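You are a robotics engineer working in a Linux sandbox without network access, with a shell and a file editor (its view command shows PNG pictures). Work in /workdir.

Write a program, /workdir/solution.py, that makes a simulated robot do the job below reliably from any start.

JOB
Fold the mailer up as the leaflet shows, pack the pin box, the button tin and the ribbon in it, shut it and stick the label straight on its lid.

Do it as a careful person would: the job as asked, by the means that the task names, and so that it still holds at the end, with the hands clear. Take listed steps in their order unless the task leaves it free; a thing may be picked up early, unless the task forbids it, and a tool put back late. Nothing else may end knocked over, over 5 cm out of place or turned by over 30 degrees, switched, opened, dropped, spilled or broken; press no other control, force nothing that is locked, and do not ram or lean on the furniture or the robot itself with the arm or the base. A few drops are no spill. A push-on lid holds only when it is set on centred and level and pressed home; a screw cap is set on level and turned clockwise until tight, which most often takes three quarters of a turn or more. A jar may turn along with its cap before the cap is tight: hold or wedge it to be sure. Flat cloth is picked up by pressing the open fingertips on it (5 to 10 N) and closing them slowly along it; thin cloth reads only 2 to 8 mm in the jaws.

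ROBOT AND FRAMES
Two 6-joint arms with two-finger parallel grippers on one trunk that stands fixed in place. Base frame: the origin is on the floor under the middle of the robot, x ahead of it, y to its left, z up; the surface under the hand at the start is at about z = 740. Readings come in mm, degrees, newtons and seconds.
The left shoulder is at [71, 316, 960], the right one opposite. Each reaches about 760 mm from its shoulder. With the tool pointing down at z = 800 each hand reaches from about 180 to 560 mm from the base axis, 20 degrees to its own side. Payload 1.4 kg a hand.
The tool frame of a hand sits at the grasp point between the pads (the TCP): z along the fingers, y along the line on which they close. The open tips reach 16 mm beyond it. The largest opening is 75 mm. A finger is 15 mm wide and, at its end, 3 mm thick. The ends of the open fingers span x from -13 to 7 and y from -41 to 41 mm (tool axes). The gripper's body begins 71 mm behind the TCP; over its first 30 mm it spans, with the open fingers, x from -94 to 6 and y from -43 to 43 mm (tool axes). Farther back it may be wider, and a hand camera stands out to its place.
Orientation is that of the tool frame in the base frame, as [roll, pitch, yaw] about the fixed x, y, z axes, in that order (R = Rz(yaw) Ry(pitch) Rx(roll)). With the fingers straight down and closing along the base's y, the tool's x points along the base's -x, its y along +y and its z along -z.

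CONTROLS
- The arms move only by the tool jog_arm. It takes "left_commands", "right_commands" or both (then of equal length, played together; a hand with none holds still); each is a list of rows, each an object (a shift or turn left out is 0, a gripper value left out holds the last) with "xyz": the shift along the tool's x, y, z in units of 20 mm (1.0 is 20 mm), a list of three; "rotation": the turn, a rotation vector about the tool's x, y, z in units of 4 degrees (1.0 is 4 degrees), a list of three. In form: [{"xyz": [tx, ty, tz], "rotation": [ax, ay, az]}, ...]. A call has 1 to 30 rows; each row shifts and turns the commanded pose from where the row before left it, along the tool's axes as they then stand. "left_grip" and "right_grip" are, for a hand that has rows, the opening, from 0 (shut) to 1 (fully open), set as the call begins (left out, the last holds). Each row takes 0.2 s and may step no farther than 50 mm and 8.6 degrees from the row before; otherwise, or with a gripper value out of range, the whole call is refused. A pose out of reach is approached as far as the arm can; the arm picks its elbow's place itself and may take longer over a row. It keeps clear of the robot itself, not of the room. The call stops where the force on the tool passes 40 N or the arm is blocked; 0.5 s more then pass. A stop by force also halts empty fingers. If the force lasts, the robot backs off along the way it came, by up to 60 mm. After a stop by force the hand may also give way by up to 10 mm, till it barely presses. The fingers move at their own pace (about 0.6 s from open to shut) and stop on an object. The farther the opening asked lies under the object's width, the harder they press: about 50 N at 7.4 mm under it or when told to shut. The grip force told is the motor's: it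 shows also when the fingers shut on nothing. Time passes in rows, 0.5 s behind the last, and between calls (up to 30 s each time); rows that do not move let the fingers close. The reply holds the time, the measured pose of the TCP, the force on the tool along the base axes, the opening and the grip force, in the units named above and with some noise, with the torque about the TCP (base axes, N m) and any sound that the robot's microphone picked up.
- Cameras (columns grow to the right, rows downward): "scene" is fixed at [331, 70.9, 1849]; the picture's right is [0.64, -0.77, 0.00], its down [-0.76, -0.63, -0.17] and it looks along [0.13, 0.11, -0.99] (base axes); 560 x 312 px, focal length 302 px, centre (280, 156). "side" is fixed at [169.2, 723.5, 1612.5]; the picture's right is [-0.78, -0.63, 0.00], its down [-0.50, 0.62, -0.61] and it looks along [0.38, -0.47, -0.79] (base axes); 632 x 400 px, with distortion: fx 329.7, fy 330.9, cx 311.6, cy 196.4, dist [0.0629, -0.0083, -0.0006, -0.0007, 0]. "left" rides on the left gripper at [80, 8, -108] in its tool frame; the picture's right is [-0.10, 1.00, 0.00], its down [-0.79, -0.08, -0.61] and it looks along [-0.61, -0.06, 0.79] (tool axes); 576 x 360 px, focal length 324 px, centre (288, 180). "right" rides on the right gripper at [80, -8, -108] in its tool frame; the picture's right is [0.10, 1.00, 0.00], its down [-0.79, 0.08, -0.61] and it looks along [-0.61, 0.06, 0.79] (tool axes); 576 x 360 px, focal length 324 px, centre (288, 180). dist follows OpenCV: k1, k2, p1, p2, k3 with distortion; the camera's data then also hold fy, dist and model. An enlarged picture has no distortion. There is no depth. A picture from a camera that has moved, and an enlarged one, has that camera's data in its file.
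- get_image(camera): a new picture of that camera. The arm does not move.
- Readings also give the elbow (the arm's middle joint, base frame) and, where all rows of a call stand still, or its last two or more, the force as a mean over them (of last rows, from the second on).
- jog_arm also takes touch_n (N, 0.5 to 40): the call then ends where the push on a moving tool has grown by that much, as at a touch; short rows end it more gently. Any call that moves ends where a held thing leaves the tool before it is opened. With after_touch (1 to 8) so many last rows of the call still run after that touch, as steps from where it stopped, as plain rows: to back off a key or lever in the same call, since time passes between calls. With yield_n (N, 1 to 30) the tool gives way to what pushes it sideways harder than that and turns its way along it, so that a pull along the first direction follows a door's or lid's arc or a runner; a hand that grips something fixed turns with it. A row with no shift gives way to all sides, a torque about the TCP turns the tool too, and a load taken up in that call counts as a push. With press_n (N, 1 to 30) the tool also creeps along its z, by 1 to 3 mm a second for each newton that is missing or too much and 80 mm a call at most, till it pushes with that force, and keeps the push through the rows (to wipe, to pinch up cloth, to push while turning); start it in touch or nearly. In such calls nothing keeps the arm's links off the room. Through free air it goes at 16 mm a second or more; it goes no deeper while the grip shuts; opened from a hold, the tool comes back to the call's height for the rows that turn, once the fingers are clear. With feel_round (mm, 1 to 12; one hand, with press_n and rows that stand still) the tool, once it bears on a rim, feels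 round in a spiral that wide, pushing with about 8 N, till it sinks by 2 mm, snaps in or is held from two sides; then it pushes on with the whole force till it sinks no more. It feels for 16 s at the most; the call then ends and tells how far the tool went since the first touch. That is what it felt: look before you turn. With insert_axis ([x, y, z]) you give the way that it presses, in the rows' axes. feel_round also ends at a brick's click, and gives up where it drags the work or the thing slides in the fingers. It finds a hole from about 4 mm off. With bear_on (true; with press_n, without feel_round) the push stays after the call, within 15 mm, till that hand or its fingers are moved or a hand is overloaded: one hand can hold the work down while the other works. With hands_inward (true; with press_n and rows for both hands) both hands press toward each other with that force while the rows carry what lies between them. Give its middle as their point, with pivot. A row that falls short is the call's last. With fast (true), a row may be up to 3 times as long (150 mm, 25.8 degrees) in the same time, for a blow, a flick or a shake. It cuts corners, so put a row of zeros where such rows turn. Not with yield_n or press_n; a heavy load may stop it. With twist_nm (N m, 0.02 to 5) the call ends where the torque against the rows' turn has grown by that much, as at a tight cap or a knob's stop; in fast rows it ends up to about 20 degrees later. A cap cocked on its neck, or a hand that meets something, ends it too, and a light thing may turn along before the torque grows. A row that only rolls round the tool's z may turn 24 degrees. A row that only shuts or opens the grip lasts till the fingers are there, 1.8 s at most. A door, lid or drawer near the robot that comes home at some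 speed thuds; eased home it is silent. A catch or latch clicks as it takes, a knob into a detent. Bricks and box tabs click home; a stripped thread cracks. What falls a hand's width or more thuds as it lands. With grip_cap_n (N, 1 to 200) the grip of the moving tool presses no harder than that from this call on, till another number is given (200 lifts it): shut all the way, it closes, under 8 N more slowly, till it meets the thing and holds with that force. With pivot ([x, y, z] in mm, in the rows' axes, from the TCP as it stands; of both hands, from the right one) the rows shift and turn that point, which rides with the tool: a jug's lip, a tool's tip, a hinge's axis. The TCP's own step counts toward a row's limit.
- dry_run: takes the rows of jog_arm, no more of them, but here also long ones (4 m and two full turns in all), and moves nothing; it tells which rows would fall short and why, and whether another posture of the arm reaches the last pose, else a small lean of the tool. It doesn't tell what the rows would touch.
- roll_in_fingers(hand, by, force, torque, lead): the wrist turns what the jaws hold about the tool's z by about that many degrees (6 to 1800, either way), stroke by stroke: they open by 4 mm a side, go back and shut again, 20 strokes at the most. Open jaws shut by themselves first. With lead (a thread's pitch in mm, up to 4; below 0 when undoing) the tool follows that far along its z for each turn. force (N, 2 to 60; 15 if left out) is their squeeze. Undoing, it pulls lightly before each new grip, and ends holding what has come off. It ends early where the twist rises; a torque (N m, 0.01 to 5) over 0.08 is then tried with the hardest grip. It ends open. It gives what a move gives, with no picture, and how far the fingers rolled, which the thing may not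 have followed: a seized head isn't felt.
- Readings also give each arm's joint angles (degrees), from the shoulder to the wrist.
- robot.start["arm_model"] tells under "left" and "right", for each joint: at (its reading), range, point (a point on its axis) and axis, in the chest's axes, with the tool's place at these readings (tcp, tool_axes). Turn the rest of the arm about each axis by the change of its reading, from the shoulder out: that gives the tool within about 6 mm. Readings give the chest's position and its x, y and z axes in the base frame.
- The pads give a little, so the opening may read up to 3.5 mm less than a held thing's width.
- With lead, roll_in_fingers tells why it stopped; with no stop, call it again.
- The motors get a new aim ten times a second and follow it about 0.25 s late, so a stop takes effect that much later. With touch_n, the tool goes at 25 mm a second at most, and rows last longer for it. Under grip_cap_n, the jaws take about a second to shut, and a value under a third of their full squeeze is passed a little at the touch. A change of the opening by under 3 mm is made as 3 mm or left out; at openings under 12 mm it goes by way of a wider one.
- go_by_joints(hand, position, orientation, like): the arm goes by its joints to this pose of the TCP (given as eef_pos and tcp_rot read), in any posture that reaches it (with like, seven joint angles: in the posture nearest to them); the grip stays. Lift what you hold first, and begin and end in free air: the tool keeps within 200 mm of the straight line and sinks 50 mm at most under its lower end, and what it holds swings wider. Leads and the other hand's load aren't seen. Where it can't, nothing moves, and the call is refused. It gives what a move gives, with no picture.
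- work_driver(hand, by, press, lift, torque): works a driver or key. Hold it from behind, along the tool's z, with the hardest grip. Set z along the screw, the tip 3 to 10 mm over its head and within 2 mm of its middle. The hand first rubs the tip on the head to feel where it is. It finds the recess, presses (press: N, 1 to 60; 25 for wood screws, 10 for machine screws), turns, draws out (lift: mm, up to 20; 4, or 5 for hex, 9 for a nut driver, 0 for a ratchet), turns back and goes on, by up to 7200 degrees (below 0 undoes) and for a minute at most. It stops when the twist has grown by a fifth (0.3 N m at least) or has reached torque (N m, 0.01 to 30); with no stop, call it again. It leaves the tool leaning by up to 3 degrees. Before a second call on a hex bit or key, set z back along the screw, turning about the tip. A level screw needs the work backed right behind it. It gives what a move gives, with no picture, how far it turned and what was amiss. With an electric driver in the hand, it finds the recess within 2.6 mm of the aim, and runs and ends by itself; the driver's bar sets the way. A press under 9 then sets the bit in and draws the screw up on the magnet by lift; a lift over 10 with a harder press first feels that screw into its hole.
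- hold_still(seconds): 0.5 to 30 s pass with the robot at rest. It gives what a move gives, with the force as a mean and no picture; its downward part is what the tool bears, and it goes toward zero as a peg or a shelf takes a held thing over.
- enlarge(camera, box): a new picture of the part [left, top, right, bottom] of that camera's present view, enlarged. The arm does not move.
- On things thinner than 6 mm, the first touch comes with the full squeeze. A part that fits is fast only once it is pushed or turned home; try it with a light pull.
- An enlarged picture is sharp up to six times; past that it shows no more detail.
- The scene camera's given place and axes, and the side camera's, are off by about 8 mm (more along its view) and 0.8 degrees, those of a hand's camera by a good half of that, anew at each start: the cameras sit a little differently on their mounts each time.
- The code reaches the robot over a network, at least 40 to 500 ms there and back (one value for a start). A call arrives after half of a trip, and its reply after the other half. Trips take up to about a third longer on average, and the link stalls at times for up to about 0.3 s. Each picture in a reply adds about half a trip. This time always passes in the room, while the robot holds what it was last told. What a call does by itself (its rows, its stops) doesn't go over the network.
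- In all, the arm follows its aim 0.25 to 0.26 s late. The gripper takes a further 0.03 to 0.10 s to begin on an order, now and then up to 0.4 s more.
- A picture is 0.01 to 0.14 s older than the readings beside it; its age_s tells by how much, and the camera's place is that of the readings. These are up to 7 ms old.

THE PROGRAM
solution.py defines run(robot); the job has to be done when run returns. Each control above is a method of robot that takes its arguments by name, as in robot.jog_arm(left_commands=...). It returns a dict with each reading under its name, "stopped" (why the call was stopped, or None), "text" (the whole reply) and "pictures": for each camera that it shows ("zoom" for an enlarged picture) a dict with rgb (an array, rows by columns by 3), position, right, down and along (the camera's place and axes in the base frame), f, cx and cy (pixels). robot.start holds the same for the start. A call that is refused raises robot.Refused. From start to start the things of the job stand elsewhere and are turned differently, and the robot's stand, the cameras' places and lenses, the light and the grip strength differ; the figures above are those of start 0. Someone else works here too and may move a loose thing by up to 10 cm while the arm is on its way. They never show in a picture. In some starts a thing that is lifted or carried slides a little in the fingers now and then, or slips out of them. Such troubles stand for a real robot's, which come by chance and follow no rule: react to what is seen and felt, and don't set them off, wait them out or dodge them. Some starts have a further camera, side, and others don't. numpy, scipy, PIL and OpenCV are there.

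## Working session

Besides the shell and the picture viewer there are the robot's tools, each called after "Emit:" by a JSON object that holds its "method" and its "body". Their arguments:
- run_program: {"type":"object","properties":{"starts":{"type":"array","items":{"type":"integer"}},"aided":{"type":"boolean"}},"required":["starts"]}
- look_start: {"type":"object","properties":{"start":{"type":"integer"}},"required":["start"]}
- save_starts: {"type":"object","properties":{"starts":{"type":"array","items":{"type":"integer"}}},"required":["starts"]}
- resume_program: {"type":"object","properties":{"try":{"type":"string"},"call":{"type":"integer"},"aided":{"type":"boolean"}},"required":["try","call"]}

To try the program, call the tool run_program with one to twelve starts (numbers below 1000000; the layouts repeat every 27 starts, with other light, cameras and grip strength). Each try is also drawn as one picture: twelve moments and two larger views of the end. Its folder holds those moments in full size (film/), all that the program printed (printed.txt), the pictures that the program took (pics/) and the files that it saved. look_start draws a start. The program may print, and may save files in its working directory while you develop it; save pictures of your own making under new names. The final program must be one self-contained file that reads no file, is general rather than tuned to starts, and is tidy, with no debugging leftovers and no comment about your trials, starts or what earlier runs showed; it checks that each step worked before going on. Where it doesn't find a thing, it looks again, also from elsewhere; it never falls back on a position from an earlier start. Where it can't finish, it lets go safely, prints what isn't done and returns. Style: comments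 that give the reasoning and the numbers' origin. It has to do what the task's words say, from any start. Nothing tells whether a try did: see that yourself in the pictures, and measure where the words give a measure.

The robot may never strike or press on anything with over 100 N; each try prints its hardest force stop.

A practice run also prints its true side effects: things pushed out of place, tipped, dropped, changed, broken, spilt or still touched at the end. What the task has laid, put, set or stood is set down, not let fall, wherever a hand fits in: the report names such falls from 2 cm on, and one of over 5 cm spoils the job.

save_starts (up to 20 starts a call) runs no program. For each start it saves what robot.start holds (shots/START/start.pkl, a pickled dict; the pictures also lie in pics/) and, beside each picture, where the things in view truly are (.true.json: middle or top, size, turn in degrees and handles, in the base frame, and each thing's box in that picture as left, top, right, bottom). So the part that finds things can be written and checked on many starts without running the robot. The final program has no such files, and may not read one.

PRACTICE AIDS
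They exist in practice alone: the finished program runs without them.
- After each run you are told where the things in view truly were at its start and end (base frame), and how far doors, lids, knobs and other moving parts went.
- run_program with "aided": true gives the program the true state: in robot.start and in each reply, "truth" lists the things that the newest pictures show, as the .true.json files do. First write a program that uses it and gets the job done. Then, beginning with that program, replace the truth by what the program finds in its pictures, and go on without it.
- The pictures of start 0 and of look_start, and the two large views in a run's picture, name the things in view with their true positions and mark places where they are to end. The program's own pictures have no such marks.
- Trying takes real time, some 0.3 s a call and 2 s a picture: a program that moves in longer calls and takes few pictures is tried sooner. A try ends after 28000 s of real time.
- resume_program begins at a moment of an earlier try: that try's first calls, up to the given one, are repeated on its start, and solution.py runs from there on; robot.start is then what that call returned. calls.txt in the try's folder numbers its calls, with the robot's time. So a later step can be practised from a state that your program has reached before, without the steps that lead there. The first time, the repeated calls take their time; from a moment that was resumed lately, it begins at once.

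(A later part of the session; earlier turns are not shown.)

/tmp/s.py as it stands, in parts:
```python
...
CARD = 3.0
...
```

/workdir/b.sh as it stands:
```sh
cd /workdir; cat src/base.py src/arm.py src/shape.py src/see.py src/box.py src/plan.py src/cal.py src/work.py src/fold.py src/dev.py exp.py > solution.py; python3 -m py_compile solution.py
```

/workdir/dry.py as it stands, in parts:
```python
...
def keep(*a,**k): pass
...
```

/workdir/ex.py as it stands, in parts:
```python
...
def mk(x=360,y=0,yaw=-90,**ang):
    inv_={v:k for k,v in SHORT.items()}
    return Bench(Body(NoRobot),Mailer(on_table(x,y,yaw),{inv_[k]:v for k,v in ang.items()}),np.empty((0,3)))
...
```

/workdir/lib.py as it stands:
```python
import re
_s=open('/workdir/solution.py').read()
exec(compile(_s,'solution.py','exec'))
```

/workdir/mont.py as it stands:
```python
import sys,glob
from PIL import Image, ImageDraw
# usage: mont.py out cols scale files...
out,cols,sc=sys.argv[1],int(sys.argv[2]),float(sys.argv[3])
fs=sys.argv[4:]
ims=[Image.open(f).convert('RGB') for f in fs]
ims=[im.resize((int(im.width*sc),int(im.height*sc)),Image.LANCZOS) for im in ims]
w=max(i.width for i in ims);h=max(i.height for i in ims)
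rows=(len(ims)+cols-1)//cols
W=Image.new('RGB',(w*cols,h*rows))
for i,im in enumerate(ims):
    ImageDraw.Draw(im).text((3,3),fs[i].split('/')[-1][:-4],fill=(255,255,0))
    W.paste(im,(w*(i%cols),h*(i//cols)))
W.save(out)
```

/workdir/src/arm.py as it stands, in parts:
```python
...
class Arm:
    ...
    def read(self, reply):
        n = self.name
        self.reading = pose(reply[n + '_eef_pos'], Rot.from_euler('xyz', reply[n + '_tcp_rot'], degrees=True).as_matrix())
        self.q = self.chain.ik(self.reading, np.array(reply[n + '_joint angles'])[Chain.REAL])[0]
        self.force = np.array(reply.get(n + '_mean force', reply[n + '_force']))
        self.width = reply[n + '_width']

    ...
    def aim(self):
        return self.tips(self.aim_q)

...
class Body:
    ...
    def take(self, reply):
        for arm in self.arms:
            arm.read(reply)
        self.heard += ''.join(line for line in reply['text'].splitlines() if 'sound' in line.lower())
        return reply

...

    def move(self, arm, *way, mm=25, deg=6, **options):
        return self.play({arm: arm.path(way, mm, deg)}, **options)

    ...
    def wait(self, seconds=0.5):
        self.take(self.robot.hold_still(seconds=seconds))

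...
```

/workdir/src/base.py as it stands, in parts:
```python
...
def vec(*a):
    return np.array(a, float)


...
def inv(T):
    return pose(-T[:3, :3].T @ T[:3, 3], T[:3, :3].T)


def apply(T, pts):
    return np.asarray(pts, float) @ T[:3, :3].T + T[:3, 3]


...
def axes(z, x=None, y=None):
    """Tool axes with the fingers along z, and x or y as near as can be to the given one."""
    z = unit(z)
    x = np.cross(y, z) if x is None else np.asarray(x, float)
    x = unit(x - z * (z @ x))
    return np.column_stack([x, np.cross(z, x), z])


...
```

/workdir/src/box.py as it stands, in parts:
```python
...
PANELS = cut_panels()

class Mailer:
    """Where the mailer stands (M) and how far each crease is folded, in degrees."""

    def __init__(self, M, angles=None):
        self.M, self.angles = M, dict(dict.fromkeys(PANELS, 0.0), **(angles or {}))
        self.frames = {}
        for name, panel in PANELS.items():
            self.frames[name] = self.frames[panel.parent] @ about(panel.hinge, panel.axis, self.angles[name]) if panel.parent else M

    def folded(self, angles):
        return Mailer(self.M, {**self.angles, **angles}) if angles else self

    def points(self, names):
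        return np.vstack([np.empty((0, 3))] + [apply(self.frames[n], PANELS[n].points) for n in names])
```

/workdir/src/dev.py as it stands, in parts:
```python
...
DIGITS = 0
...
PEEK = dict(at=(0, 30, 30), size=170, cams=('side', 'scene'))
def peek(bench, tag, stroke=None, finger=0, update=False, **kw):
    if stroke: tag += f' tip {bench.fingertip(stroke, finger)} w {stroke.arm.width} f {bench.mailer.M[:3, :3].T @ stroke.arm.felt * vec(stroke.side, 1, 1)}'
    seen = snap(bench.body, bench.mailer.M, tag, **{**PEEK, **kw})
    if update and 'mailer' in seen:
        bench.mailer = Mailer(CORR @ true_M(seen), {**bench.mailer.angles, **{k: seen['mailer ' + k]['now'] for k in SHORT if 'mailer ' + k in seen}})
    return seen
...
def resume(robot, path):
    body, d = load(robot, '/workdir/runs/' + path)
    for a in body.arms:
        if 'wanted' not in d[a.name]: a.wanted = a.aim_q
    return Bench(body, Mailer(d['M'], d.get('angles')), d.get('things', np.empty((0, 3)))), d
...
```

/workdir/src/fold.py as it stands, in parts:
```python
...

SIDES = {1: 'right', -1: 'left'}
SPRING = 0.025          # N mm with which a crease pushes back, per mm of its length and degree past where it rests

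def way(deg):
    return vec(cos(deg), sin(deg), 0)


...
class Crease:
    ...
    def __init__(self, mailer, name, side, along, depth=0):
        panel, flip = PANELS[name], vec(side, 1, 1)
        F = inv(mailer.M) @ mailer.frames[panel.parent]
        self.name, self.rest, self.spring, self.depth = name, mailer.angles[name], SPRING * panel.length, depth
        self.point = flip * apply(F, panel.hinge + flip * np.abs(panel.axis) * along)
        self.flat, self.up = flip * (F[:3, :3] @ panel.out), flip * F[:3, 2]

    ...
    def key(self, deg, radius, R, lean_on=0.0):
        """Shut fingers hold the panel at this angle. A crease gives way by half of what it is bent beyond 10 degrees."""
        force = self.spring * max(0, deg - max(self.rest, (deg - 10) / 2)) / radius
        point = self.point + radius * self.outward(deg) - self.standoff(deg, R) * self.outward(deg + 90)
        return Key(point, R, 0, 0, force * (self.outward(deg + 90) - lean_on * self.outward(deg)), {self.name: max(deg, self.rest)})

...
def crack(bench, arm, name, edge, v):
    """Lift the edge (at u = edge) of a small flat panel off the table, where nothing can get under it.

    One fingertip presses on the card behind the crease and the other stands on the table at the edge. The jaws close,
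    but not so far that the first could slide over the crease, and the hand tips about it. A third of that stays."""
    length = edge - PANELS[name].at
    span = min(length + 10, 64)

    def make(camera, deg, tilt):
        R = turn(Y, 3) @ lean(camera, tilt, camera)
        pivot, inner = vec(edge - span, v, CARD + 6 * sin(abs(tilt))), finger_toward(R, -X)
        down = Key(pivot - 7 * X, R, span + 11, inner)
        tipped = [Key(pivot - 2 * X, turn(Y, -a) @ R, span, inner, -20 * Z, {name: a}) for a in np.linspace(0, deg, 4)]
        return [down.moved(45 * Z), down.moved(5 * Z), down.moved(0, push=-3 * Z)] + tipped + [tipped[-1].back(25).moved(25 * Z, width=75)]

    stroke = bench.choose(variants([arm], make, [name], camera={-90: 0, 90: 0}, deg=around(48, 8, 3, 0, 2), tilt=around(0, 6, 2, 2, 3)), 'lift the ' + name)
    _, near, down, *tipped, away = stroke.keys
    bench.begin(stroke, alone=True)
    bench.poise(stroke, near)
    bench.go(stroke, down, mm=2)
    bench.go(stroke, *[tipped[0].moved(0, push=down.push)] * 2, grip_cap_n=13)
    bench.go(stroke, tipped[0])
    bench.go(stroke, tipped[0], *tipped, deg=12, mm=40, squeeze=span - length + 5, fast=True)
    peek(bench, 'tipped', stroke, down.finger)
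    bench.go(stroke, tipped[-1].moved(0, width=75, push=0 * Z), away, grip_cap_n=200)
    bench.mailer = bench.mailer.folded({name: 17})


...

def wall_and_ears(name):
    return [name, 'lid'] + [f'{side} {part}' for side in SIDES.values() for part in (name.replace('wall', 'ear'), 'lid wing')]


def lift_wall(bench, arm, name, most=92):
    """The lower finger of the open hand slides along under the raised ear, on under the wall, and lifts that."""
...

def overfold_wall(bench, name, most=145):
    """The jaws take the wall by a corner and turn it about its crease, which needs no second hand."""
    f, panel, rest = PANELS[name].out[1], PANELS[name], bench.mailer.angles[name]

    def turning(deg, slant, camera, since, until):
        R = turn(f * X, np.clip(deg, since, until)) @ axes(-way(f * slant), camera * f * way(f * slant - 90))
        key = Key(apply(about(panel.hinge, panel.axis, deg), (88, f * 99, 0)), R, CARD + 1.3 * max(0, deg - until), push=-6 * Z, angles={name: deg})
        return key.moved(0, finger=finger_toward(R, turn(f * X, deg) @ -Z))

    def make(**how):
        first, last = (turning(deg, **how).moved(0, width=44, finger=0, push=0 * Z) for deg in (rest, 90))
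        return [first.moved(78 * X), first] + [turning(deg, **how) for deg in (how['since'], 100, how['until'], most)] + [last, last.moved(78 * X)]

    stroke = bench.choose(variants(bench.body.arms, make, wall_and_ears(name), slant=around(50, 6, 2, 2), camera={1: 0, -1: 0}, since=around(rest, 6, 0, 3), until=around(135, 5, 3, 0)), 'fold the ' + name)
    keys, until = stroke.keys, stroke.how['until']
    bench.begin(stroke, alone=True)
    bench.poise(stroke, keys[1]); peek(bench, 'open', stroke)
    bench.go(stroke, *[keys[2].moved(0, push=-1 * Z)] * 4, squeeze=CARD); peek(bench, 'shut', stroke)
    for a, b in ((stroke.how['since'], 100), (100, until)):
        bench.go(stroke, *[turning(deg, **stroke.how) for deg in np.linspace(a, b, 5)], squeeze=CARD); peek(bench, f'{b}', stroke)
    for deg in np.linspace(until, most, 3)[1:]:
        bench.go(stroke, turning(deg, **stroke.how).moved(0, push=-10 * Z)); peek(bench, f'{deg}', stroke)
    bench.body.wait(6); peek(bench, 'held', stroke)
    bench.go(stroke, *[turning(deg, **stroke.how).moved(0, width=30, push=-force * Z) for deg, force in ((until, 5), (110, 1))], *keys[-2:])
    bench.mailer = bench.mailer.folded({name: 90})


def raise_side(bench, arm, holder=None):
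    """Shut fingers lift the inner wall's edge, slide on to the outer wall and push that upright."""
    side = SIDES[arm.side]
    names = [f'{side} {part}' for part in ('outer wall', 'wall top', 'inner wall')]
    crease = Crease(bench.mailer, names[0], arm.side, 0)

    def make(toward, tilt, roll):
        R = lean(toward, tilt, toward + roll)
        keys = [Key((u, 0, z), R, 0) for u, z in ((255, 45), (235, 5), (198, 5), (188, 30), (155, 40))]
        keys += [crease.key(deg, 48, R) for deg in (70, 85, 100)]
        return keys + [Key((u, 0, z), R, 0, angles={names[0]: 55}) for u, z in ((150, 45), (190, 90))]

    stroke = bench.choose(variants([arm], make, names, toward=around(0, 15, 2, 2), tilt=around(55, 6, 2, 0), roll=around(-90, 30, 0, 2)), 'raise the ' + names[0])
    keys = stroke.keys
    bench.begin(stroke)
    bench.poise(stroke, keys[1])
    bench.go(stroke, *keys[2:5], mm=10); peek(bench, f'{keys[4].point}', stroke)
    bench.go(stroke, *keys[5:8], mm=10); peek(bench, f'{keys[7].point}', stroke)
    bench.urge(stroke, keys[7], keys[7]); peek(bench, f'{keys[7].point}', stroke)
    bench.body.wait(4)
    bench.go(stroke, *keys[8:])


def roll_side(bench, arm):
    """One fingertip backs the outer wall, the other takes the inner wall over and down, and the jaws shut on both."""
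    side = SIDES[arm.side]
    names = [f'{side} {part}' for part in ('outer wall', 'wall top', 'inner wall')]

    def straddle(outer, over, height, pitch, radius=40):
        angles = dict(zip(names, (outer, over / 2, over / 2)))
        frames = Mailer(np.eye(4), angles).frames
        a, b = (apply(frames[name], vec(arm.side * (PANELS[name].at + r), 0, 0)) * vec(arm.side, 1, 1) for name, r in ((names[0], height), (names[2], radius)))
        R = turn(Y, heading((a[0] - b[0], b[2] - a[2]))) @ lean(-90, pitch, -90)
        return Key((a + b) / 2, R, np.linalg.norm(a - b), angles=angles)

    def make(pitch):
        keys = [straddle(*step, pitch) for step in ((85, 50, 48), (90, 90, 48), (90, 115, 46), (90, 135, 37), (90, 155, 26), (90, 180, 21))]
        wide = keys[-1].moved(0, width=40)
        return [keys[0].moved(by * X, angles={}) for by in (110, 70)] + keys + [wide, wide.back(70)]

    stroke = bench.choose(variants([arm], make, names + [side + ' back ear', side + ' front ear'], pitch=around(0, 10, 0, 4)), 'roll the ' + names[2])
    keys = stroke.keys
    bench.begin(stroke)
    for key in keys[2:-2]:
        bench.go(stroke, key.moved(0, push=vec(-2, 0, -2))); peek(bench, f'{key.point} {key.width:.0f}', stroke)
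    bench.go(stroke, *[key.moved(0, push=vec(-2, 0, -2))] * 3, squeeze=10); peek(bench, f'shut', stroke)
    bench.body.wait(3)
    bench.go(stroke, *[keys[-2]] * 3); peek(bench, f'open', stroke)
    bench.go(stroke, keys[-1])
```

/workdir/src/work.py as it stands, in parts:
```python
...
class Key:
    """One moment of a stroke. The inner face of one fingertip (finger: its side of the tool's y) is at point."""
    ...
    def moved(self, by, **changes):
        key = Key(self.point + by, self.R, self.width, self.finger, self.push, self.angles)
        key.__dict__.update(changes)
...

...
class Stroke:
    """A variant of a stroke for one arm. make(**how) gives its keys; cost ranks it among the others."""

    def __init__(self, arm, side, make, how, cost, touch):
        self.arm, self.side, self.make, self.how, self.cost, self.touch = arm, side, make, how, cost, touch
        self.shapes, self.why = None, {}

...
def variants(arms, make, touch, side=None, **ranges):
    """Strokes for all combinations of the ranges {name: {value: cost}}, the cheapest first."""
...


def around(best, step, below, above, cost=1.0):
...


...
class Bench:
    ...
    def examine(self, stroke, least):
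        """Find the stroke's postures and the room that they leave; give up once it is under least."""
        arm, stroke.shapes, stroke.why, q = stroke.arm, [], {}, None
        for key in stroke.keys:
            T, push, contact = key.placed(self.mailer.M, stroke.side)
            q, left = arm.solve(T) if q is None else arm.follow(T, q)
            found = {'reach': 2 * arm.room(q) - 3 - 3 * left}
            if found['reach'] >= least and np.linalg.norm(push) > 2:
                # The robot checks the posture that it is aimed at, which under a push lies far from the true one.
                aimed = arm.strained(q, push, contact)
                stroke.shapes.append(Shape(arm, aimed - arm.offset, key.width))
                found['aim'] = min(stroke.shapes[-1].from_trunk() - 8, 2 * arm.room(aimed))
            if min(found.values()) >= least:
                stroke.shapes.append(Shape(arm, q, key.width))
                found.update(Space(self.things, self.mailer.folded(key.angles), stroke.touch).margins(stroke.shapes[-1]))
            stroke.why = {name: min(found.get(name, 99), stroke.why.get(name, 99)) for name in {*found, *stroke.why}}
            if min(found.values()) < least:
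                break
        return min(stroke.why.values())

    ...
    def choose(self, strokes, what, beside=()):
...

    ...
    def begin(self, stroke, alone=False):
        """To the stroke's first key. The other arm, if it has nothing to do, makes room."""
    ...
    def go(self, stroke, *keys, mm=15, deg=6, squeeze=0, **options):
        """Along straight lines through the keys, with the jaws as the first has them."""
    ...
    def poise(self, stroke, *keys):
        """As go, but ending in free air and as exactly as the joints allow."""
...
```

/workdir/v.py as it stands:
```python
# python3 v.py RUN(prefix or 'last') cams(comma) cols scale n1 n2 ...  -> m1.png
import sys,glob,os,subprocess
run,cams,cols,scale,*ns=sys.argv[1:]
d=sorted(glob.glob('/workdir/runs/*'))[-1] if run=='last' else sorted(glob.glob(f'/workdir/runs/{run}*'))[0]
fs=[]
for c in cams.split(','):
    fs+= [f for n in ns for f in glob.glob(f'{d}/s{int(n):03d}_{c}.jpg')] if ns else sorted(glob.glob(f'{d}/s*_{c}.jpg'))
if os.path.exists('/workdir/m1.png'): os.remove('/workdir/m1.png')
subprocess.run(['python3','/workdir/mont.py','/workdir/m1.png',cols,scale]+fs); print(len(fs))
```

```bash
cd /workdir && python3 - <<'E'
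s=open('src/fold.py').read()
a=s.index('def overfold_wall'); b=s.index('def raise_side')
s=s[:a]+'''def by_ear(name, deg, ear_deg, slant, camera):
    """The jaws hold a wall's ear, coming from slant degrees above the ear's own direction."""
    f, ear = PANELS[name].out[1], 'right ' + name.replace('wall', 'ear')
    angles = {name: deg, ear: ear_deg}
    F = Mailer(np.eye(4), angles).frames[ear]
    return Key(apply(F, (110, f * 85, CARD / 2)), F[:3, :3] @ axes(-way(f * slant), camera * f * way(f * slant - 90)), CARD, push=-5 * Z, angles=angles)


def overfold_wall(bench, name, most=156, arms=None):
    """The jaws take the wall by an ear and turn it about its crease, which needs no second hand."""
    rest = bench.mailer.angles[name]

    def turning(deg, slant, since, early, late):
        return by_ear(name, deg, np.interp(deg, [since, 100, most], [early, 0, late]), slant, -PANELS[name].out[1])

    def make(**how):
        first, last = (turning(deg, **how).moved(0, width=36, push=0 * Z) for deg in (how['since'], 90))
        return [first.moved(50 * X), first] + [turning(deg, **how) for deg in (how['since'], 100, 135, most)] + [last, last.moved(50 * X)]

    stroke = bench.choose(variants(arms or bench.body.arms, make, [name, 'right ' + name.replace('wall', 'ear')], slant=around(48, 6, 2, 2), since=around(rest, 6, 0, 3),
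                                   early=around(0, 15, 1, 2, 0.5), late=around(-15, 7, 4, 0, 0.5)), 'fold the ' + name)
    keys = stroke.keys
    bench.begin(stroke, alone=True)
    bench.poise(stroke, keys[1]); peek(bench, 'open', stroke)
    bench.go(stroke, *[keys[2].moved(0, push=-1 * Z)] * 3, squeeze=CARD); peek(bench, 'shut', stroke)
    for a, b in ((stroke.how['since'], 100), (100, 135), (135, most)):
        bench.go(stroke, *[turning(deg, **stroke.how) for deg in np.linspace(a, b, 5)], squeeze=CARD); peek(bench, f'{b}', stroke)
    bench.body.wait(6); peek(bench, 'held', stroke)
    bench.go(stroke, *[turning(deg, **stroke.how) for deg in np.linspace(most, 90, 8)], squeeze=CARD); peek(bench, 'back', stroke)
    bench.go(stroke, keys[-2], *keys[-2:])
    bench.mailer = bench.mailer.folded({name: 90})


'''+s[b:]
s=s.replace('''def wall_and_ears(name):
    return [name, 'lid'] + [f'{side} {part}' for side in SIDES.values() for part in (name.replace('wall', 'ear'), 'lid wing')]


''','').replace("wall_and_ears(name)","[name, 'lid', 'right lid wing', 'right ' + name.replace('wall', 'ear')]")
s=s.replace('''    side = SIDES[arm.side]
    names = [f'{side} {part}' for part in ('outer wall', 'wall top', 'inner wall')]
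''','''    names = SIDE_PANELS
''').replace("[side + ' back ear', side + ' front ear']","['right back ear', 'right front ear']").replace("vec(arm.side * (PANELS[name].at + r), 0, 0)) * vec(arm.side, 1, 1)","vec(PANELS[name].at + r, 0, 0))")
s=s.replace("SIDES = {1: 'right', -1: 'left'}\n","SIDE_PANELS = ['right outer wall', 'right wall top', 'right inner wall']\n")
s=s.replace('''        panel, flip = PANELS[name], vec(side, 1, 1)
        F = inv(mailer.M) @ mailer.frames[panel.parent]
        self.name, self.rest, self.spring, self.depth = name, mailer.angles[name], SPRING''','''        panel, flip = PANELS[on_side(name, side)], vec(side, 1, 1)
        F = inv(mailer.M) @ mailer.frames[panel.parent]
        self.name, self.rest, self.spring, self.depth = name, mailer.angles[on_side(name, side)], SPRING''')
s=s.replace("bench.mailer.folded({name: 17})","bench.mailer.folded({name: 17}, arm.side)")
open('src/fold.py','w').write(s)
s=open('src/box.py').read()
s=s.replace('''class Mailer:''','''def on_side(name, side):
    return name if side > 0 else ' '.join({'right': 'left', 'left': 'right'}.get(word, word) for word in name.split())


class Mailer:''').replace('''    def folded(self, angles):
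        return Mailer(self.M, {**self.angles, **angles}) if angles else self''','''    def folded(self, angles, side=1):
        return Mailer(self.M, {**self.angles, **{on_side(name, side): deg for name, deg in angles.items()}}) if angles else self''')
open('src/box.py','w').write(s)
s=open('src/work.py').read()
s=s.replace("self.mailer.folded(key.angles)","self.mailer.folded(key.angles, stroke.side)").replace("arm, side, make, how, cost, touch\n","arm, side, make, how, cost, [on_side(name, side) for name in touch]\n")
open('src/work.py','w').write(s)
s=open('src/arm.py').read()
s=s.replace('''                for arm in self.arms:
                    arm.sent = arm.reading
''','''                self.anchor(*self.arms)
''').replace('''    def move(''','''    def anchor(self, *arms):
        """After a stop the robot aims at wherever it was just then. Rows are relative, so give it a known aim."""
        for arm in arms:
            arm.sent = arm.reading
            self.take(self.robot.go_by_joints(hand=arm.name, position=arm.sent[:3, 3].tolist(), like=np.insert(arm.q, 2, 0).tolist(),
                                              orientation=Rot.from_matrix(arm.sent[:3, :3]).as_euler('xyz', degrees=True).tolist()))

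    def move(''')
open('src/arm.py','w').write(s)
E
cat > exp.py <<'E'
def run(robot):
    bench, d = resume(robot, '041_start2/b.pkl'); L, R = arms = bench.body.arms
    PEEK.update(at=(0, 20, 40), size=130, cams=('side', 'scene'))
    crack(bench, R, 'right inner wall', 220.2, -25)
    peek(bench, 'cracked', update=True)
    bench.rest(R)
    for a in arms: print(a.name, 'lag', (a.wanted - a.q).round(2) * 10)
    if hasattr(robot, 'dry_run'): print(bench.body.robot.dry_run(right_commands=[{}])['text'], R.sent[:3, 3], Rot.from_matrix(R.sent[:3, :3]).as_euler('xyz', degrees=True))
    overfold_wall(bench, 'back wall', arms=[L])
    peek(bench, 'raised', update=True)
    keep(bench, 'c')
E
sh b.sh && python3 dry.py
```

```text
  * lift the right inner wall right {'camera': -90, 'deg': 48, 'tilt': 0} {'card': 7, 'reach': 11, 'table': 13}
left lag [0. 0. 0. 0. 0. 0.]
right lag [0. 0. 0. 0. 0. 0.]
  * fold the back wall left {'slant': 54, 'since': 55.5, 'early': 0, 'late': -29} {'card': 11, 'table': 10}
dry ok 1.5 s
```

Emit:
{"method": "resume_program", "body": {"try": "041_start2", "call": 137, "aided": true}}

```text
start 2: the program ran to its end; ended at 324 s after 54 calls; force stops 0; side effects: none; picture: runs/045_start2/film.png
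truly, at the start (base frame, mm): mailer middle [342.0, -5.0, 741.0], turned -86.0 degrees; pin box middle [394.0, 351.0, 756.0], turned 142.0 degrees; mailer inside top [346.0, -5.0, 743.0], turned -86.0 degrees; button tin middle [448.0, 407.0, 756.0], turned 124.0 degrees; ribbon middle [339.0, 294.0, 756.0], turned 156.0 degrees; label middle [576.0, -270.0, 815.0], turned -113.0 degrees; mailer front wall middle [263.0, -11.0, 741.0], turned to 0.0 degrees (shut 90.0, open 0.0); mailer right front ear middle [273.0, -122.0, 741.0], turned to -0.0 degrees (shut 90.0, open 0.0); mailer right outer wall middle [351.0, -129.0, 741.0], turned to -0.0 degrees (shut 90.0, open 0.0); mailer left front ear middle [256.0, 100.0, 741.0], turned to -0.0 degrees (shut 90.0, open 0.0); mailer back wall middle [422.0, 1.0, 741.0], turned to -0.0 degrees (shut 90.0, open 0.0); mailer right wall top middle [354.0, -162.0, 741.0], turned to -0.0 degrees (shut 90.0, open 0.0); mailer left outer wall middle [333.0, 119.0, 741.0], turned to -0.0 degrees (shut 90.0, open 0.0); mailer right back ear middle [428.0, -110.0, 741.0], turned to 0.0 degrees (shut 90.0, open 0.0); mailer right inner wall middle [356.0, -195.0, 741.0], turned to -0.0 degrees (shut 90.0, open 0.0); mailer left wall top middle [330.0, 153.0, 741.0], turned to -0.0 degrees (shut 90.0, open 0.0)
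truly, at the end (base frame, mm): mailer middle [346.0, -1.0, 741.0], turned -92.0 degrees; pin box middle [394.0, 351.0, 756.0], turned 142.0 degrees; mailer inside top [350.0, -1.0, 743.0], turned -92.0 degrees; button tin middle [448.0, 407.0, 756.0], turned 124.0 degrees; ribbon middle [339.0, 294.0, 756.0], turned 156.0 degrees; label middle [576.0, -270.0, 815.0], turned -113.0 degrees; mailer left back ear middle [404.0, 108.0, 770.0], turned to -4.4 degrees (shut 90.0, open 0.0); mailer left wall top middle [353.0, 157.0, 742.0], turned to 0.4 degrees (shut 90.0, open 0.0); mailer left inner wall middle [354.0, 190.0, 743.0], turned to -0.0 degrees (shut 90.0, open 0.0); mailer left outer wall middle [351.0, 123.0, 742.0], turned to 0.6 degrees (shut 90.0, open 0.0); mailer left lid wing middle [408.0, 101.0, 849.0], turned to 0.0 degrees (shut 90.0, open 0.0); mailer left front ear middle [273.0, 113.0, 743.0], turned to 1.3 degrees (shut 90.0, open 0.0); mailer back wall middle [398.0, -3.0, 772.0], turned to 85.2 degrees (shut 90.0, open 0.0); mailer lid middle [404.0, -3.0, 850.0], turned to 0.3 degrees (shut 90.0, open 0.0); parts board middle [394.0, 351.0, 744.0], turned 136.0 degrees; mailer front wall middle [267.0, 2.0, 742.0], turned to 1.2 degrees (shut 90.0, open 0.0)
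truly, parts that move: mailer front wall turns from 90 (shut) to 0 (open) degrees: 0 at the start, 0 to 8.5 on the way, 1.2 at the end; mailer right front ear turns from 90 (shut) to 0 (open) degrees: -0 at the start, -0 to 0.1 on the way, 0.1 at the end; mailer right outer wall turns from 90 (shut) to 0 (open) degrees: -0 at the start, -0.1 to -0 on the way, 0 at the end; mailer left front ear turns from 90 (shut) to 0 (open) degrees: -0 at the start, -0 to 2.6 on the way, 1.3 at the end; mailer back wall turns from 90 (shut) to 0 (open) degrees: -0 at the start, -0 to 145.2 on the way, 85.2 at the end; mailer right wall top turns from 90 (shut) to 0 (open) degrees: -0 at the start, -0.3 to 0.7 on the way, -0.3 at the end; mailer left outer wall turns from 90 (shut) to 0 (open) degrees: -0 at the start, -0 to 3 on the way, 0.6 at the end; mailer right back ear turns from 90 (shut) to 0 (open) degrees: 0 at the start, 0 to 15.8 on the way, 15.8 at the end
  * lift the right inner wall right {'camera': -90, 'deg': 48, 'tilt': 0} {'reach': 11, 'card': 7, 'table': 13}
   (149) stopped in row 8 (right hand): the held thing left the tool; the commanded pose is now the measured one
[153] tipped tip [159.1 -26.4   4.9] w 52.5 f [ -0.4   0.1 -19.5]: B=49 LID=-1 rbe=16 RI=20 rw=-1 | M -2.5 -0.2 0.2 
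[156] cracked: B=49 LID=-1 rbe=16 RI=20 rw=-1 | M -2.5 -0.2 0.2 
left lag [ 4.1  1.2 -1.8  0.1 -0.7  8.9]
right lag [-2.6  6.2 -3.2  1.1 -1.9 -2.3]
every row is in reach [ 200.2 -460.5 1014.6] [176.6   1.7 178.4]
  * fold the back wall left {'slant': 54, 'since': 55.0, 'early': 0, 'late': -29} {'card': 11, 'table': 10}
[168] open tip [110.6  69.5  30. ] w 36.0 f [-0.1 -0.1  0.1]: B=49 LID=-1 lfe=1 | M -0.1 0.3 -0.0 
[171] shut tip [111.   69.2  30.9] w 2.3 f [-0.4 -0.1 -1.3]: F=0 B=54 lfe=1 lbe=-1 LO=1 | M 1.9 1.1 1.6 
[174] 100 tip [109.2  42.2  38.8] w 2.3 f [-0.7  0.6 -6. ]: F=0 B=99 lfe=1 lbe=-1 LO=1 | M 1.7 1.3 1.7 tilt 1 
[177] 135 tip [108.   26.2  33. ] w 2.3 f [-1.3  1.2 -7. ]: F=0 B=134 lfe=1 lbe=-17 LO=1 | M 0.6 -1.9 -0.2 tilt 1 
[180] 156 tip [98.5 18.9 41.9] w 3.0 f [ -5.8   7.2 -13.7]: F=8 B=142 lfe=1 lbe=-21 LO=2 | M 7.4 -10.0 -4.7 tilt 8 
[183] held tip [98.4 18.9 39.3] w 2.3 f [ -3.2   5.1 -11.1]: F=7 B=145 lfe=1 lbe=-23 LO=2 | M 7.2 -10.0 -4.9 tilt 7 
[186] back tip [108.4  49.8  38. ] w 2.3 f [ 0.8 -0.2 -4.4]: F=1 B=92 lfe=2 lbe=2 LO=3 | M 2.2 -3.5 -2.6 tilt 3 
[189] raised: F=1 B=85 lfe=1 lbe=-4 LO=1 | M 1.5 -4.4 -2.5 
SAVED c call 191
```

```bash
cd /workdir; python3 v.py last side,scene 3 0.9 171 177 183
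```

```text
6
```

View /workdir/m1.png

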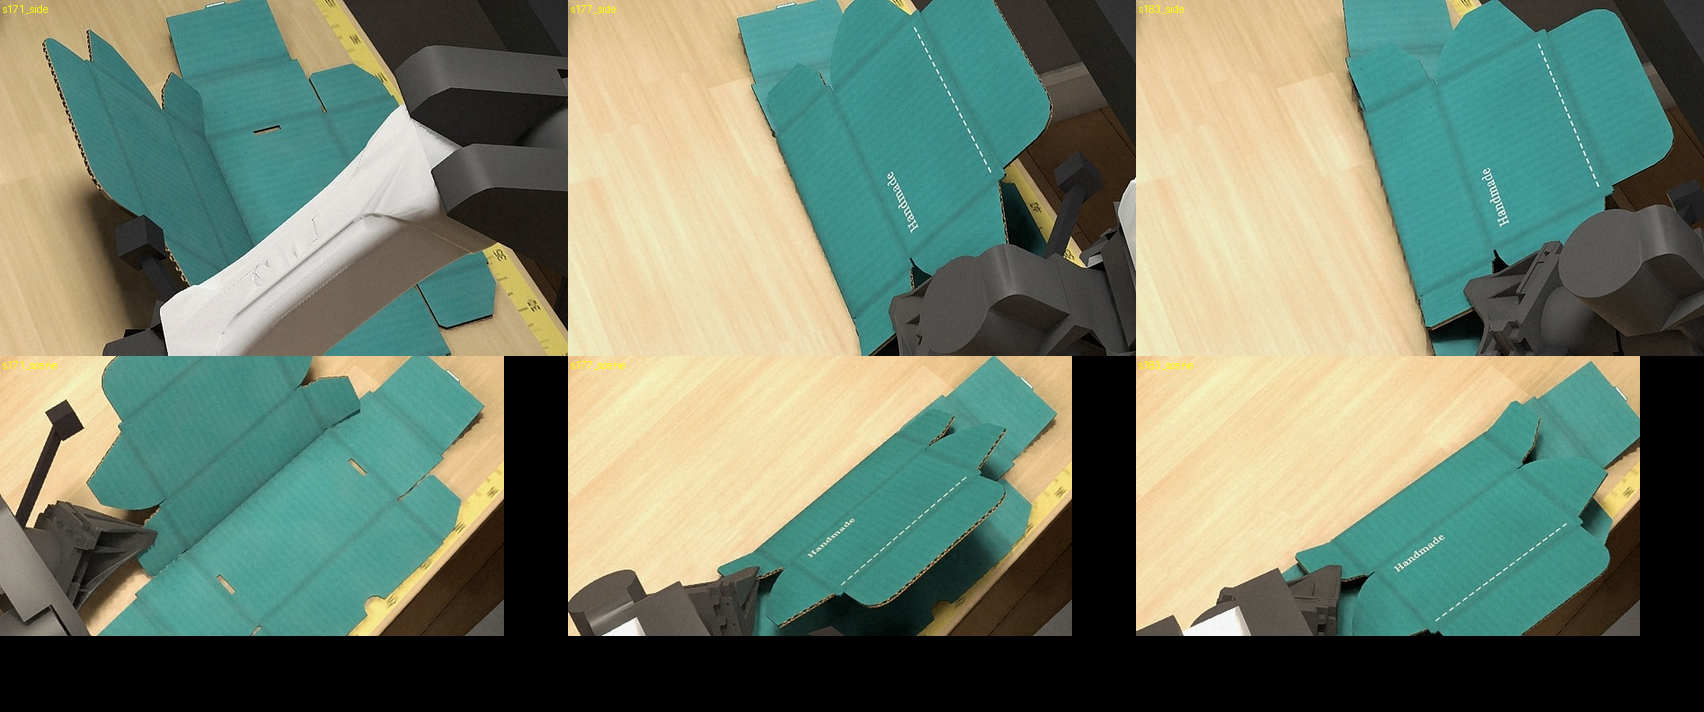

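```bash
cd /workdir && cat > t.py <<'E'
from ex import *
degs=(0,10,20,45,60,70,80,90,100)
print(' '*20,' '.join(f'{d:8d}' for d in degs))
for x,yaw in ((330,-90),(360,-90),(400,-90),(360,-75),(360,-105)):
  b=mk(x=x,yaw=yaw); L,R=b.body.arms
  for name,cam in (('back wall',1),('front wall',-1)):
      for psi in (0,10,20,30):
        row=[]
        for deg in degs:
            ok=[e for e in range(10,91,10) if b.examine(Stroke(R,1,lambda:[by_ear(name,deg,e,psi,cam)],{},0,[name,'right '+name.replace('wall','ear')]),2)>=2]
            row.append(f'{min(ok):4d}:{max(ok):<3d}' if ok else '    -   ')
        print(x,f'{yaw:4d}',name[:5],f'{cam:2d} {psi:2d}',' '.join(row))
E
python3 t.py
```

```text
                            0       10       20       45       60       70       80       90      100
330  -90 back   1  0   30:90    20:90    20:90    40:90    60:90      -        -        -        -   
330  -90 back   1 10   30:90    20:90    20:90    30:90    40:90    60:90      -        -        -   
330  -90 back   1 20   40:80    20:90    20:90    20:90    20:90    20:90    40:70      -        -   
330  -90 back   1 30     -      30:80    30:90    30:90    40:90    40:90    40:70    40:60      -   
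330  -90 front -1  0     -      70:90    40:90    60:80      -        -        -        -        -   
330  -90 front -1 10     -      90:90    60:90    40:90    60:70      -        -        -        -   
330  -90 front -1 20     -        -      80:90    30:90    40:90    60:70      -        -        -   
330  -90 front -1 30     -        -        -      40:90    30:90    30:90    50:70      -        -   
360  -90 back   1  0   30:90    20:90    20:90    40:90    60:90      -        -        -        -   
360  -90 back   1 10   30:90    20:90    20:90    30:90    40:90    50:90      -        -        -   
360  -90 back   1 20   40:70    20:90    20:90    20:90    20:90    20:90    40:90      -        -   
360  -90 back   1 30     -      50:60    30:90    30:90    40:90    40:90    40:90    40:90      -   
360  -90 front -1  0   80:90    30:90    40:90    60:70      -        -        -        -        -   
360  -90 front -1 10     -      70:90    40:90    40:90    60:60      -        -        -        -   
360  -90 front -1 20     -        -      70:90    30:90    40:80    60:60      -        -        -   
360  -90 front -1 30     -        -        -      20:90    30:90    30:80    50:60      -        -   
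400  -90 back   1  0   30:90    20:90    20:90    40:90    60:90      -        -        -        -   
400  -90 back   1 10   30:70    20:90    20:90    30:90    40:90    50:90      -        -        -   
400  -90 back   1 20     -      40:70    20:90    20:90    20:90    20:90    40:90      -        -   
400  -90 back   1 30     -        -      40:70    30:90    40:90    40:90    40:90    40:90      -   
400  -90 front -1  0   30:90    30:90    40:90    60:60      -        -        -        -        -   
400  -90 front -1 10   30:90    30:90    30:90    40:80      -        -        -        -        -   
400  -90 front -1 20     -      30:90    30:90    30:90    40:70      -        -        -        -   
400  -90 front -1 30     -        -      40:90    20:90    20:80    30:60    40:50      -        -   
360  -75 back   1  0   30:90    20:90    20:90    40:90    60:90      -        -        -        -   
360  -75 back   1 10     -      30:90    30:90    20:90    40:90    50:90      -        -        -   
360  -75 back   1 20     -        -      40:90    20:90    20:90    20:90    40:90      -        -   
360  -75 back   1 30     -        -        -      30:90    40:90    40:90    40:90    40:90      -   
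360  -75 front -1  0   30:90    30:90    40:90      -        -        -        -        -        -   
360  -75 front -1 10   30:90    30:90    30:90    40:70      -        -        -        -        -   
360  -75 front -1 20   30:40    20:90    30:90    30:90    40:60      -        -        -        -   
360  -75 front -1 30     -        -      20:90    20:90    20:80    30:50    40:40      -        -   
360 -105 back   1  0   30:90    20:90    20:90    40:90    60:90      -        -        -        -   
360 -105 back   1 10   30:90    20:90    20:90    30:90    40:90    50:90      -        -        -   
360 -105 back   1 20   40:90    20:90    20:90    20:90    20:90    20:90    40:90      -        -   
360 -105 back   1 30   50:70    30:90    30:90    40:90    40:90    40:90    40:90    40:50      -   
360 -105 front -1  0     -      70:90    60:90    60:90      -        -        -        -        -   
360 -105 front -1 10     -      90:90    70:90    40:90    60:80      -        -        -        -   
360 -105 front -1 20     -        -      80:90    40:90    40:90    60:80      -        -        -   
360 -105 front -1 30     -        -        -      40:90    30:90    30:90    50:80      -        -   
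```

```bash
cd /workdir && cat > t.py <<'E'
from ex import *
es=range(0,151,15)
print(' '*24,' '.join(f'{d:6d}' for d in es))
for x,yaw in ((350,-90),(400,-90)):
  b=mk(x=x,yaw=yaw,B=86,F=86); L,R=b.body.arms
  for arm in (R,L):
   for name in ('back wall','front wall'):
    for cam in (1,-1):
      for psi in (35,45,55,70,90,110):
        row=[]
        for e in es:
            s=Stroke(arm,1,lambda:[by_ear(name,88,e,psi,cam)],{},0,[name,'right '+name.replace('wall','ear')]); v=b.examine(s,-20)
            k=min(s.why,key=s.why.get); row.append(f'{max(v,-99):4.0f}{k[:2]}' if v>-20 else '   -99')
        if sum(int(r[:4])>0 for r in row if r!='   -99')>3: print(x,arm.name[0],name[:5],f'{cam:2d} {psi:3d}      ',' '.join(row).replace('-99','  .'))
E
python3 t.py
```

```text
                              0     15     30     45     60     75     90    105    120    135    150
350 r back   1  35         -2ca   -9ca   -6ca    3ca   11ca   13ca   12ai   12ca    6ca   -3ca      .
350 r front  1  55         45ai   45ca   27ca    9re      .      .      .      .      .      .      .
350 r front  1  70         45ai   34ca   22ca   11ca    1re      .      .      .      .      .      .
350 r front  1  90         40ca   45ai   40ai   31ai   25ca  -17re      .      .      .      .      .
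350 r front  1 110         26to   26to   27ai   10ai    1ai   -1ai      .      .      .      .      .
350 r front -1 110            .  -14re   27re   16ai    0ai   -9ai  -11ai   -5ai    7ai   22ca   32ca
350 l back   1  35            .      .      .      .   13ca   15ca   14ca   12ca    6ca   -7ca  -12ca
350 l front  1 110            .      .      .      .      .      .    7ai    1ai    2ai   11ai   18re
350 l front -1  90         39re   35re   28ca    2ca   -8ca  -11ca   -7ca  -11ca  -10ca   -3ca   10re
350 l front -1 110         45ai   45ai   41ca   27ai    9ai   -3ai   -9ai   -7ai    2ai   18ai      .
400 r back   1  35         -2ca   -9ca   -6ca    3ca   10ca   12ca   12ca   12ca    6ca   -4ca  -12ca
400 r front  1  55         45ai   45ca   27ca    1re      .      .      .      .      .      .      .
400 r front  1  70         45ai   33ca   21ca   10ca      .      .      .      .      .      .      .
400 r front  1  90         37ca   43ca   45ai   39ca   13re      .      .      .      .      .      .
400 r front  1 110         27to   26to   28to   40to   31re   -8re      .      .      .      .      .
400 r front -1 110            .    7re   36ca   28ca   20ca   17ca   17ca   16ca   19ca   22ca   32ca
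400 l back   1  35            .      .      .      .   11re   14ca   13ca   11ca    6ca   -8ca  -12ca
400 l front -1 110         45ai   45ai   41ca   30ca   22ca   19ca   19ca   18ca   20ca   23ca    2re
```

```bash
cd /workdir && cat > exp.py <<'E'
def run(robot):
    global DIGITS; DIGITS = 1
    bench, d = resume(robot, '045_start2/c.pkl'); L, R = arms = bench.body.arms
    PEEK.update(at=(0, 50, 40), size=60, cams=('side', 'scene'))
    name = 'back wall'
    def turning(deg): return by_ear(name, deg, np.interp(deg, [100, 156], [0, -29]), 54, -1)
    def opened(deg): return turning(deg).moved(0, width=44, push=0 * Z)
    stroke = bench.choose(variants([L], lambda: [opened(85).moved(50 * X), opened(85)], [name, 'right back ear']), 'x')
    bench.begin(stroke); cur = 85
    for target, secs in ((73, 3), (66, 3), (66, 15), (55, 3), (130, 6), (140, 6), (140, 30)):
        bench.poise(stroke, opened(cur))
        bench.go(stroke, *[turning(cur)] * 3, squeeze=CARD)
        bench.go(stroke, *[turning(deg) for deg in np.linspace(cur, target, 6)], squeeze=CARD)
        bench.body.wait(secs); peek(bench, f'at {target} {secs}s', stroke)
        cur = 80 if target > 60 else 72
        bench.go(stroke, *[turning(deg) for deg in np.linspace(target, cur, 6)], squeeze=CARD)
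        bench.go(stroke, *[opened(cur)] * 4); peek(bench, 'free', update=True)
E
sh b.sh && python3 dry.py
```

```text
  * x left {} {}
dry ok 0.4 s
```

Emit:
{"method": "resume_program", "body": {"try": "045_start2", "call": 191, "aided": true}}

```text
start 2: the program crashed; ended at 421 s after 65 calls; force stops 0; side effects: mailer left back ear is still touched; picture: runs/046_start2/film.png
truly, at the start (base frame, mm): mailer middle [342.0, -5.0, 741.0], turned -86.0 degrees; pin box middle [394.0, 351.0, 756.0], turned 142.0 degrees; mailer inside top [346.0, -5.0, 743.0], turned -86.0 degrees; button tin middle [448.0, 407.0, 756.0], turned 124.0 degrees; ribbon middle [339.0, 294.0, 756.0], turned 156.0 degrees; label middle [576.0, -270.0, 815.0], turned -113.0 degrees; mailer front wall middle [263.0, -11.0, 741.0], turned to 0.0 degrees (shut 90.0, open 0.0); mailer right front ear middle [273.0, -122.0, 741.0], turned to -0.0 degrees (shut 90.0, open 0.0); mailer right outer wall middle [351.0, -129.0, 741.0], turned to -0.0 degrees (shut 90.0, open 0.0); mailer left front ear middle [256.0, 100.0, 741.0], turned to -0.0 degrees (shut 90.0, open 0.0); mailer back wall middle [422.0, 1.0, 741.0], turned to -0.0 degrees (shut 90.0, open 0.0); mailer right wall top middle [354.0, -162.0, 741.0], turned to -0.0 degrees (shut 90.0, open 0.0); mailer left outer wall middle [333.0, 119.0, 741.0], turned to -0.0 degrees (shut 90.0, open 0.0); mailer right back ear middle [428.0, -110.0, 741.0], turned to 0.0 degrees (shut 90.0, open 0.0); mailer right inner wall middle [356.0, -195.0, 741.0], turned to -0.0 degrees (shut 90.0, open 0.0); mailer left wall top middle [330.0, 153.0, 741.0], turned to -0.0 degrees (shut 90.0, open 0.0)
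truly, at the end (base frame, mm): mailer middle [372.0, -15.0, 742.0], turned -73.0 degrees; pin box middle [394.0, 351.0, 756.0], turned 142.0 degrees; mailer inside top [376.0, -14.0, 743.0], turned -73.0 degrees; button tin middle [448.0, 407.0, 756.0], turned 124.0 degrees; ribbon middle [339.0, 294.0, 756.0], turned 156.0 degrees; label middle [576.0, -270.0, 815.0], turned -113.0 degrees; mailer left back ear middle [397.0, 108.0, 769.0], turned to -2.2 degrees (shut 90.0, open 0.0); mailer left lid wing middle [421.0, 108.0, 845.0], turned to 0.0 degrees (shut 90.0, open 0.0); mailer left outer wall middle [337.0, 103.0, 742.0], turned to 0.6 degrees (shut 90.0, open 0.0); mailer left wall top middle [327.0, 136.0, 742.0], turned to 0.4 degrees (shut 90.0, open 0.0); mailer left inner wall middle [318.0, 167.0, 743.0], turned to -0.0 degrees (shut 90.0, open 0.0); mailer back wall middle [428.0, 1.0, 771.0], turned to 72.2 degrees (shut 90.0, open 0.0); mailer lid middle [451.0, 8.0, 845.0], turned to 0.5 degrees (shut 90.0, open 0.0); mailer left front ear middle [266.0, 69.0, 743.0], turned to 1.2 degrees (shut 90.0, open 0.0); mailer tuck flap middle [472.0, 15.0, 916.0], turned to 0.0 degrees (shut 90.0, open 0.0); mailer front wall middle [296.0, -38.0, 742.0], turned to 1.0 degrees (shut 90.0, open 0.0)
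truly, parts that move: mailer front wall turns from 90 (shut) to 0 (open) degrees: 0 at the start, 0 to 8.5 on the way, 1 at the end; mailer right front ear turns from 90 (shut) to 0 (open) degrees: -0 at the start, -0 to 0.1 on the way, 0.1 at the end; mailer right outer wall turns from 90 (shut) to 0 (open) degrees: -0 at the start, -0.1 to -0 on the way, 0 at the end; mailer left front ear turns from 90 (shut) to 0 (open) degrees: -0 at the start, -0 to 2.6 on the way, 1.2 at the end; mailer back wall turns from 90 (shut) to 0 (open) degrees: -0 at the start, -0 to 145.2 on the way, 72.2 at the end; mailer right wall top turns from 90 (shut) to 0 (open) degrees: -0 at the start, -0.3 to 0.7 on the way, -0.3 at the end; mailer left outer wall turns from 90 (shut) to 0 (open) degrees: -0 at the start, -0 to 3 on the way, 0.6 at the end; mailer right back ear turns from 90 (shut) to 0 (open) degrees: 0 at the start, 0 to 15.8 on the way, 15.8 at the end
  * x left {} {}
[203] at 73 3s tip [114.4  56.4  28.7] w 2.0 f [-1.   0.5 -4.6]: F=1.1 B=74.1 lfe=1.3 lbe=-3.2 | M 3.5 4.7 3.4 tilt 2 
[207] free: F=1.1 B=79.3 lfe=1.3 lbe=-3.7 | M 4.1 5.7 4.1 
[218] at 66 3s tip [113.9  58.7  28.1] w 2.0 f [-0.2  0.2 -3.8]: F=1.1 B=72.7 lfe=1.3 lbe=-2.5 LO=1.2 | M 2.7 2.6 2.7 tilt 7 
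[222] free: F=1.1 B=79.2 lfe=1.3 lbe=-4.9 LO=0.8 | M 4.4 7.1 5.7 
[232] at 66 15s tip [113.8  60.   27.9] w 2.0 f [-0.5  0.2 -4.4]: F=1.1 B=72.7 lfe=1.2 lbe=-1.5 LO=0.9 | M 1.8 2.3 1.9 tilt 7 
[236] free: F=1.1 B=79.8 lfe=1.2 lbe=-3.9 LO=0.7 | M 2.6 4.4 3.4 
[244] at 55 3s tip [113.4  67.5  27.9] w 2.0 f [-0.7 -0.2 -5. ]: F=1.0 B=72.1 LID=0.5 lfe=1.2 lbe=-1.3 LO=1.7 | M 2.7 5.4 2.0 tilt 18 
[248] free: F=1.0 B=72.3 LID=0.5 lfe=1.2 lbe=-4.2 LO=0.8 | M 5.1 7.2 4.8 
Traceback (most recent call last):
  File "solution.py", line 1354, in run
    bench.go(stroke, *[turning(deg) for deg in np.linspace(cur, target, 6)], squeeze=CARD)
    ~~~~~~~~^^^^^^^^^^^^^^^^^^^^^^^^^^^^^^^^^^^^^^^^^^^^^^^^^^^^^^^^^^^^^^^^^^^^^^^^^^^^^^
  File "solution.py", line 1006, in go
    self.body.play({stroke.arm: self.rows(stroke, keys, mm, deg)}, **options)
                                ~~~~~~~~~^^^^^^^^^^^^^^^^^^^^^^^
  File "solution.py", line 998, in rows
    raise Trouble(f'the {arm.name} arm cannot reach {B[:3, 3].round()}')
<run_path>.Trouble: the left arm cannot reach [395. 102. 777.]
```

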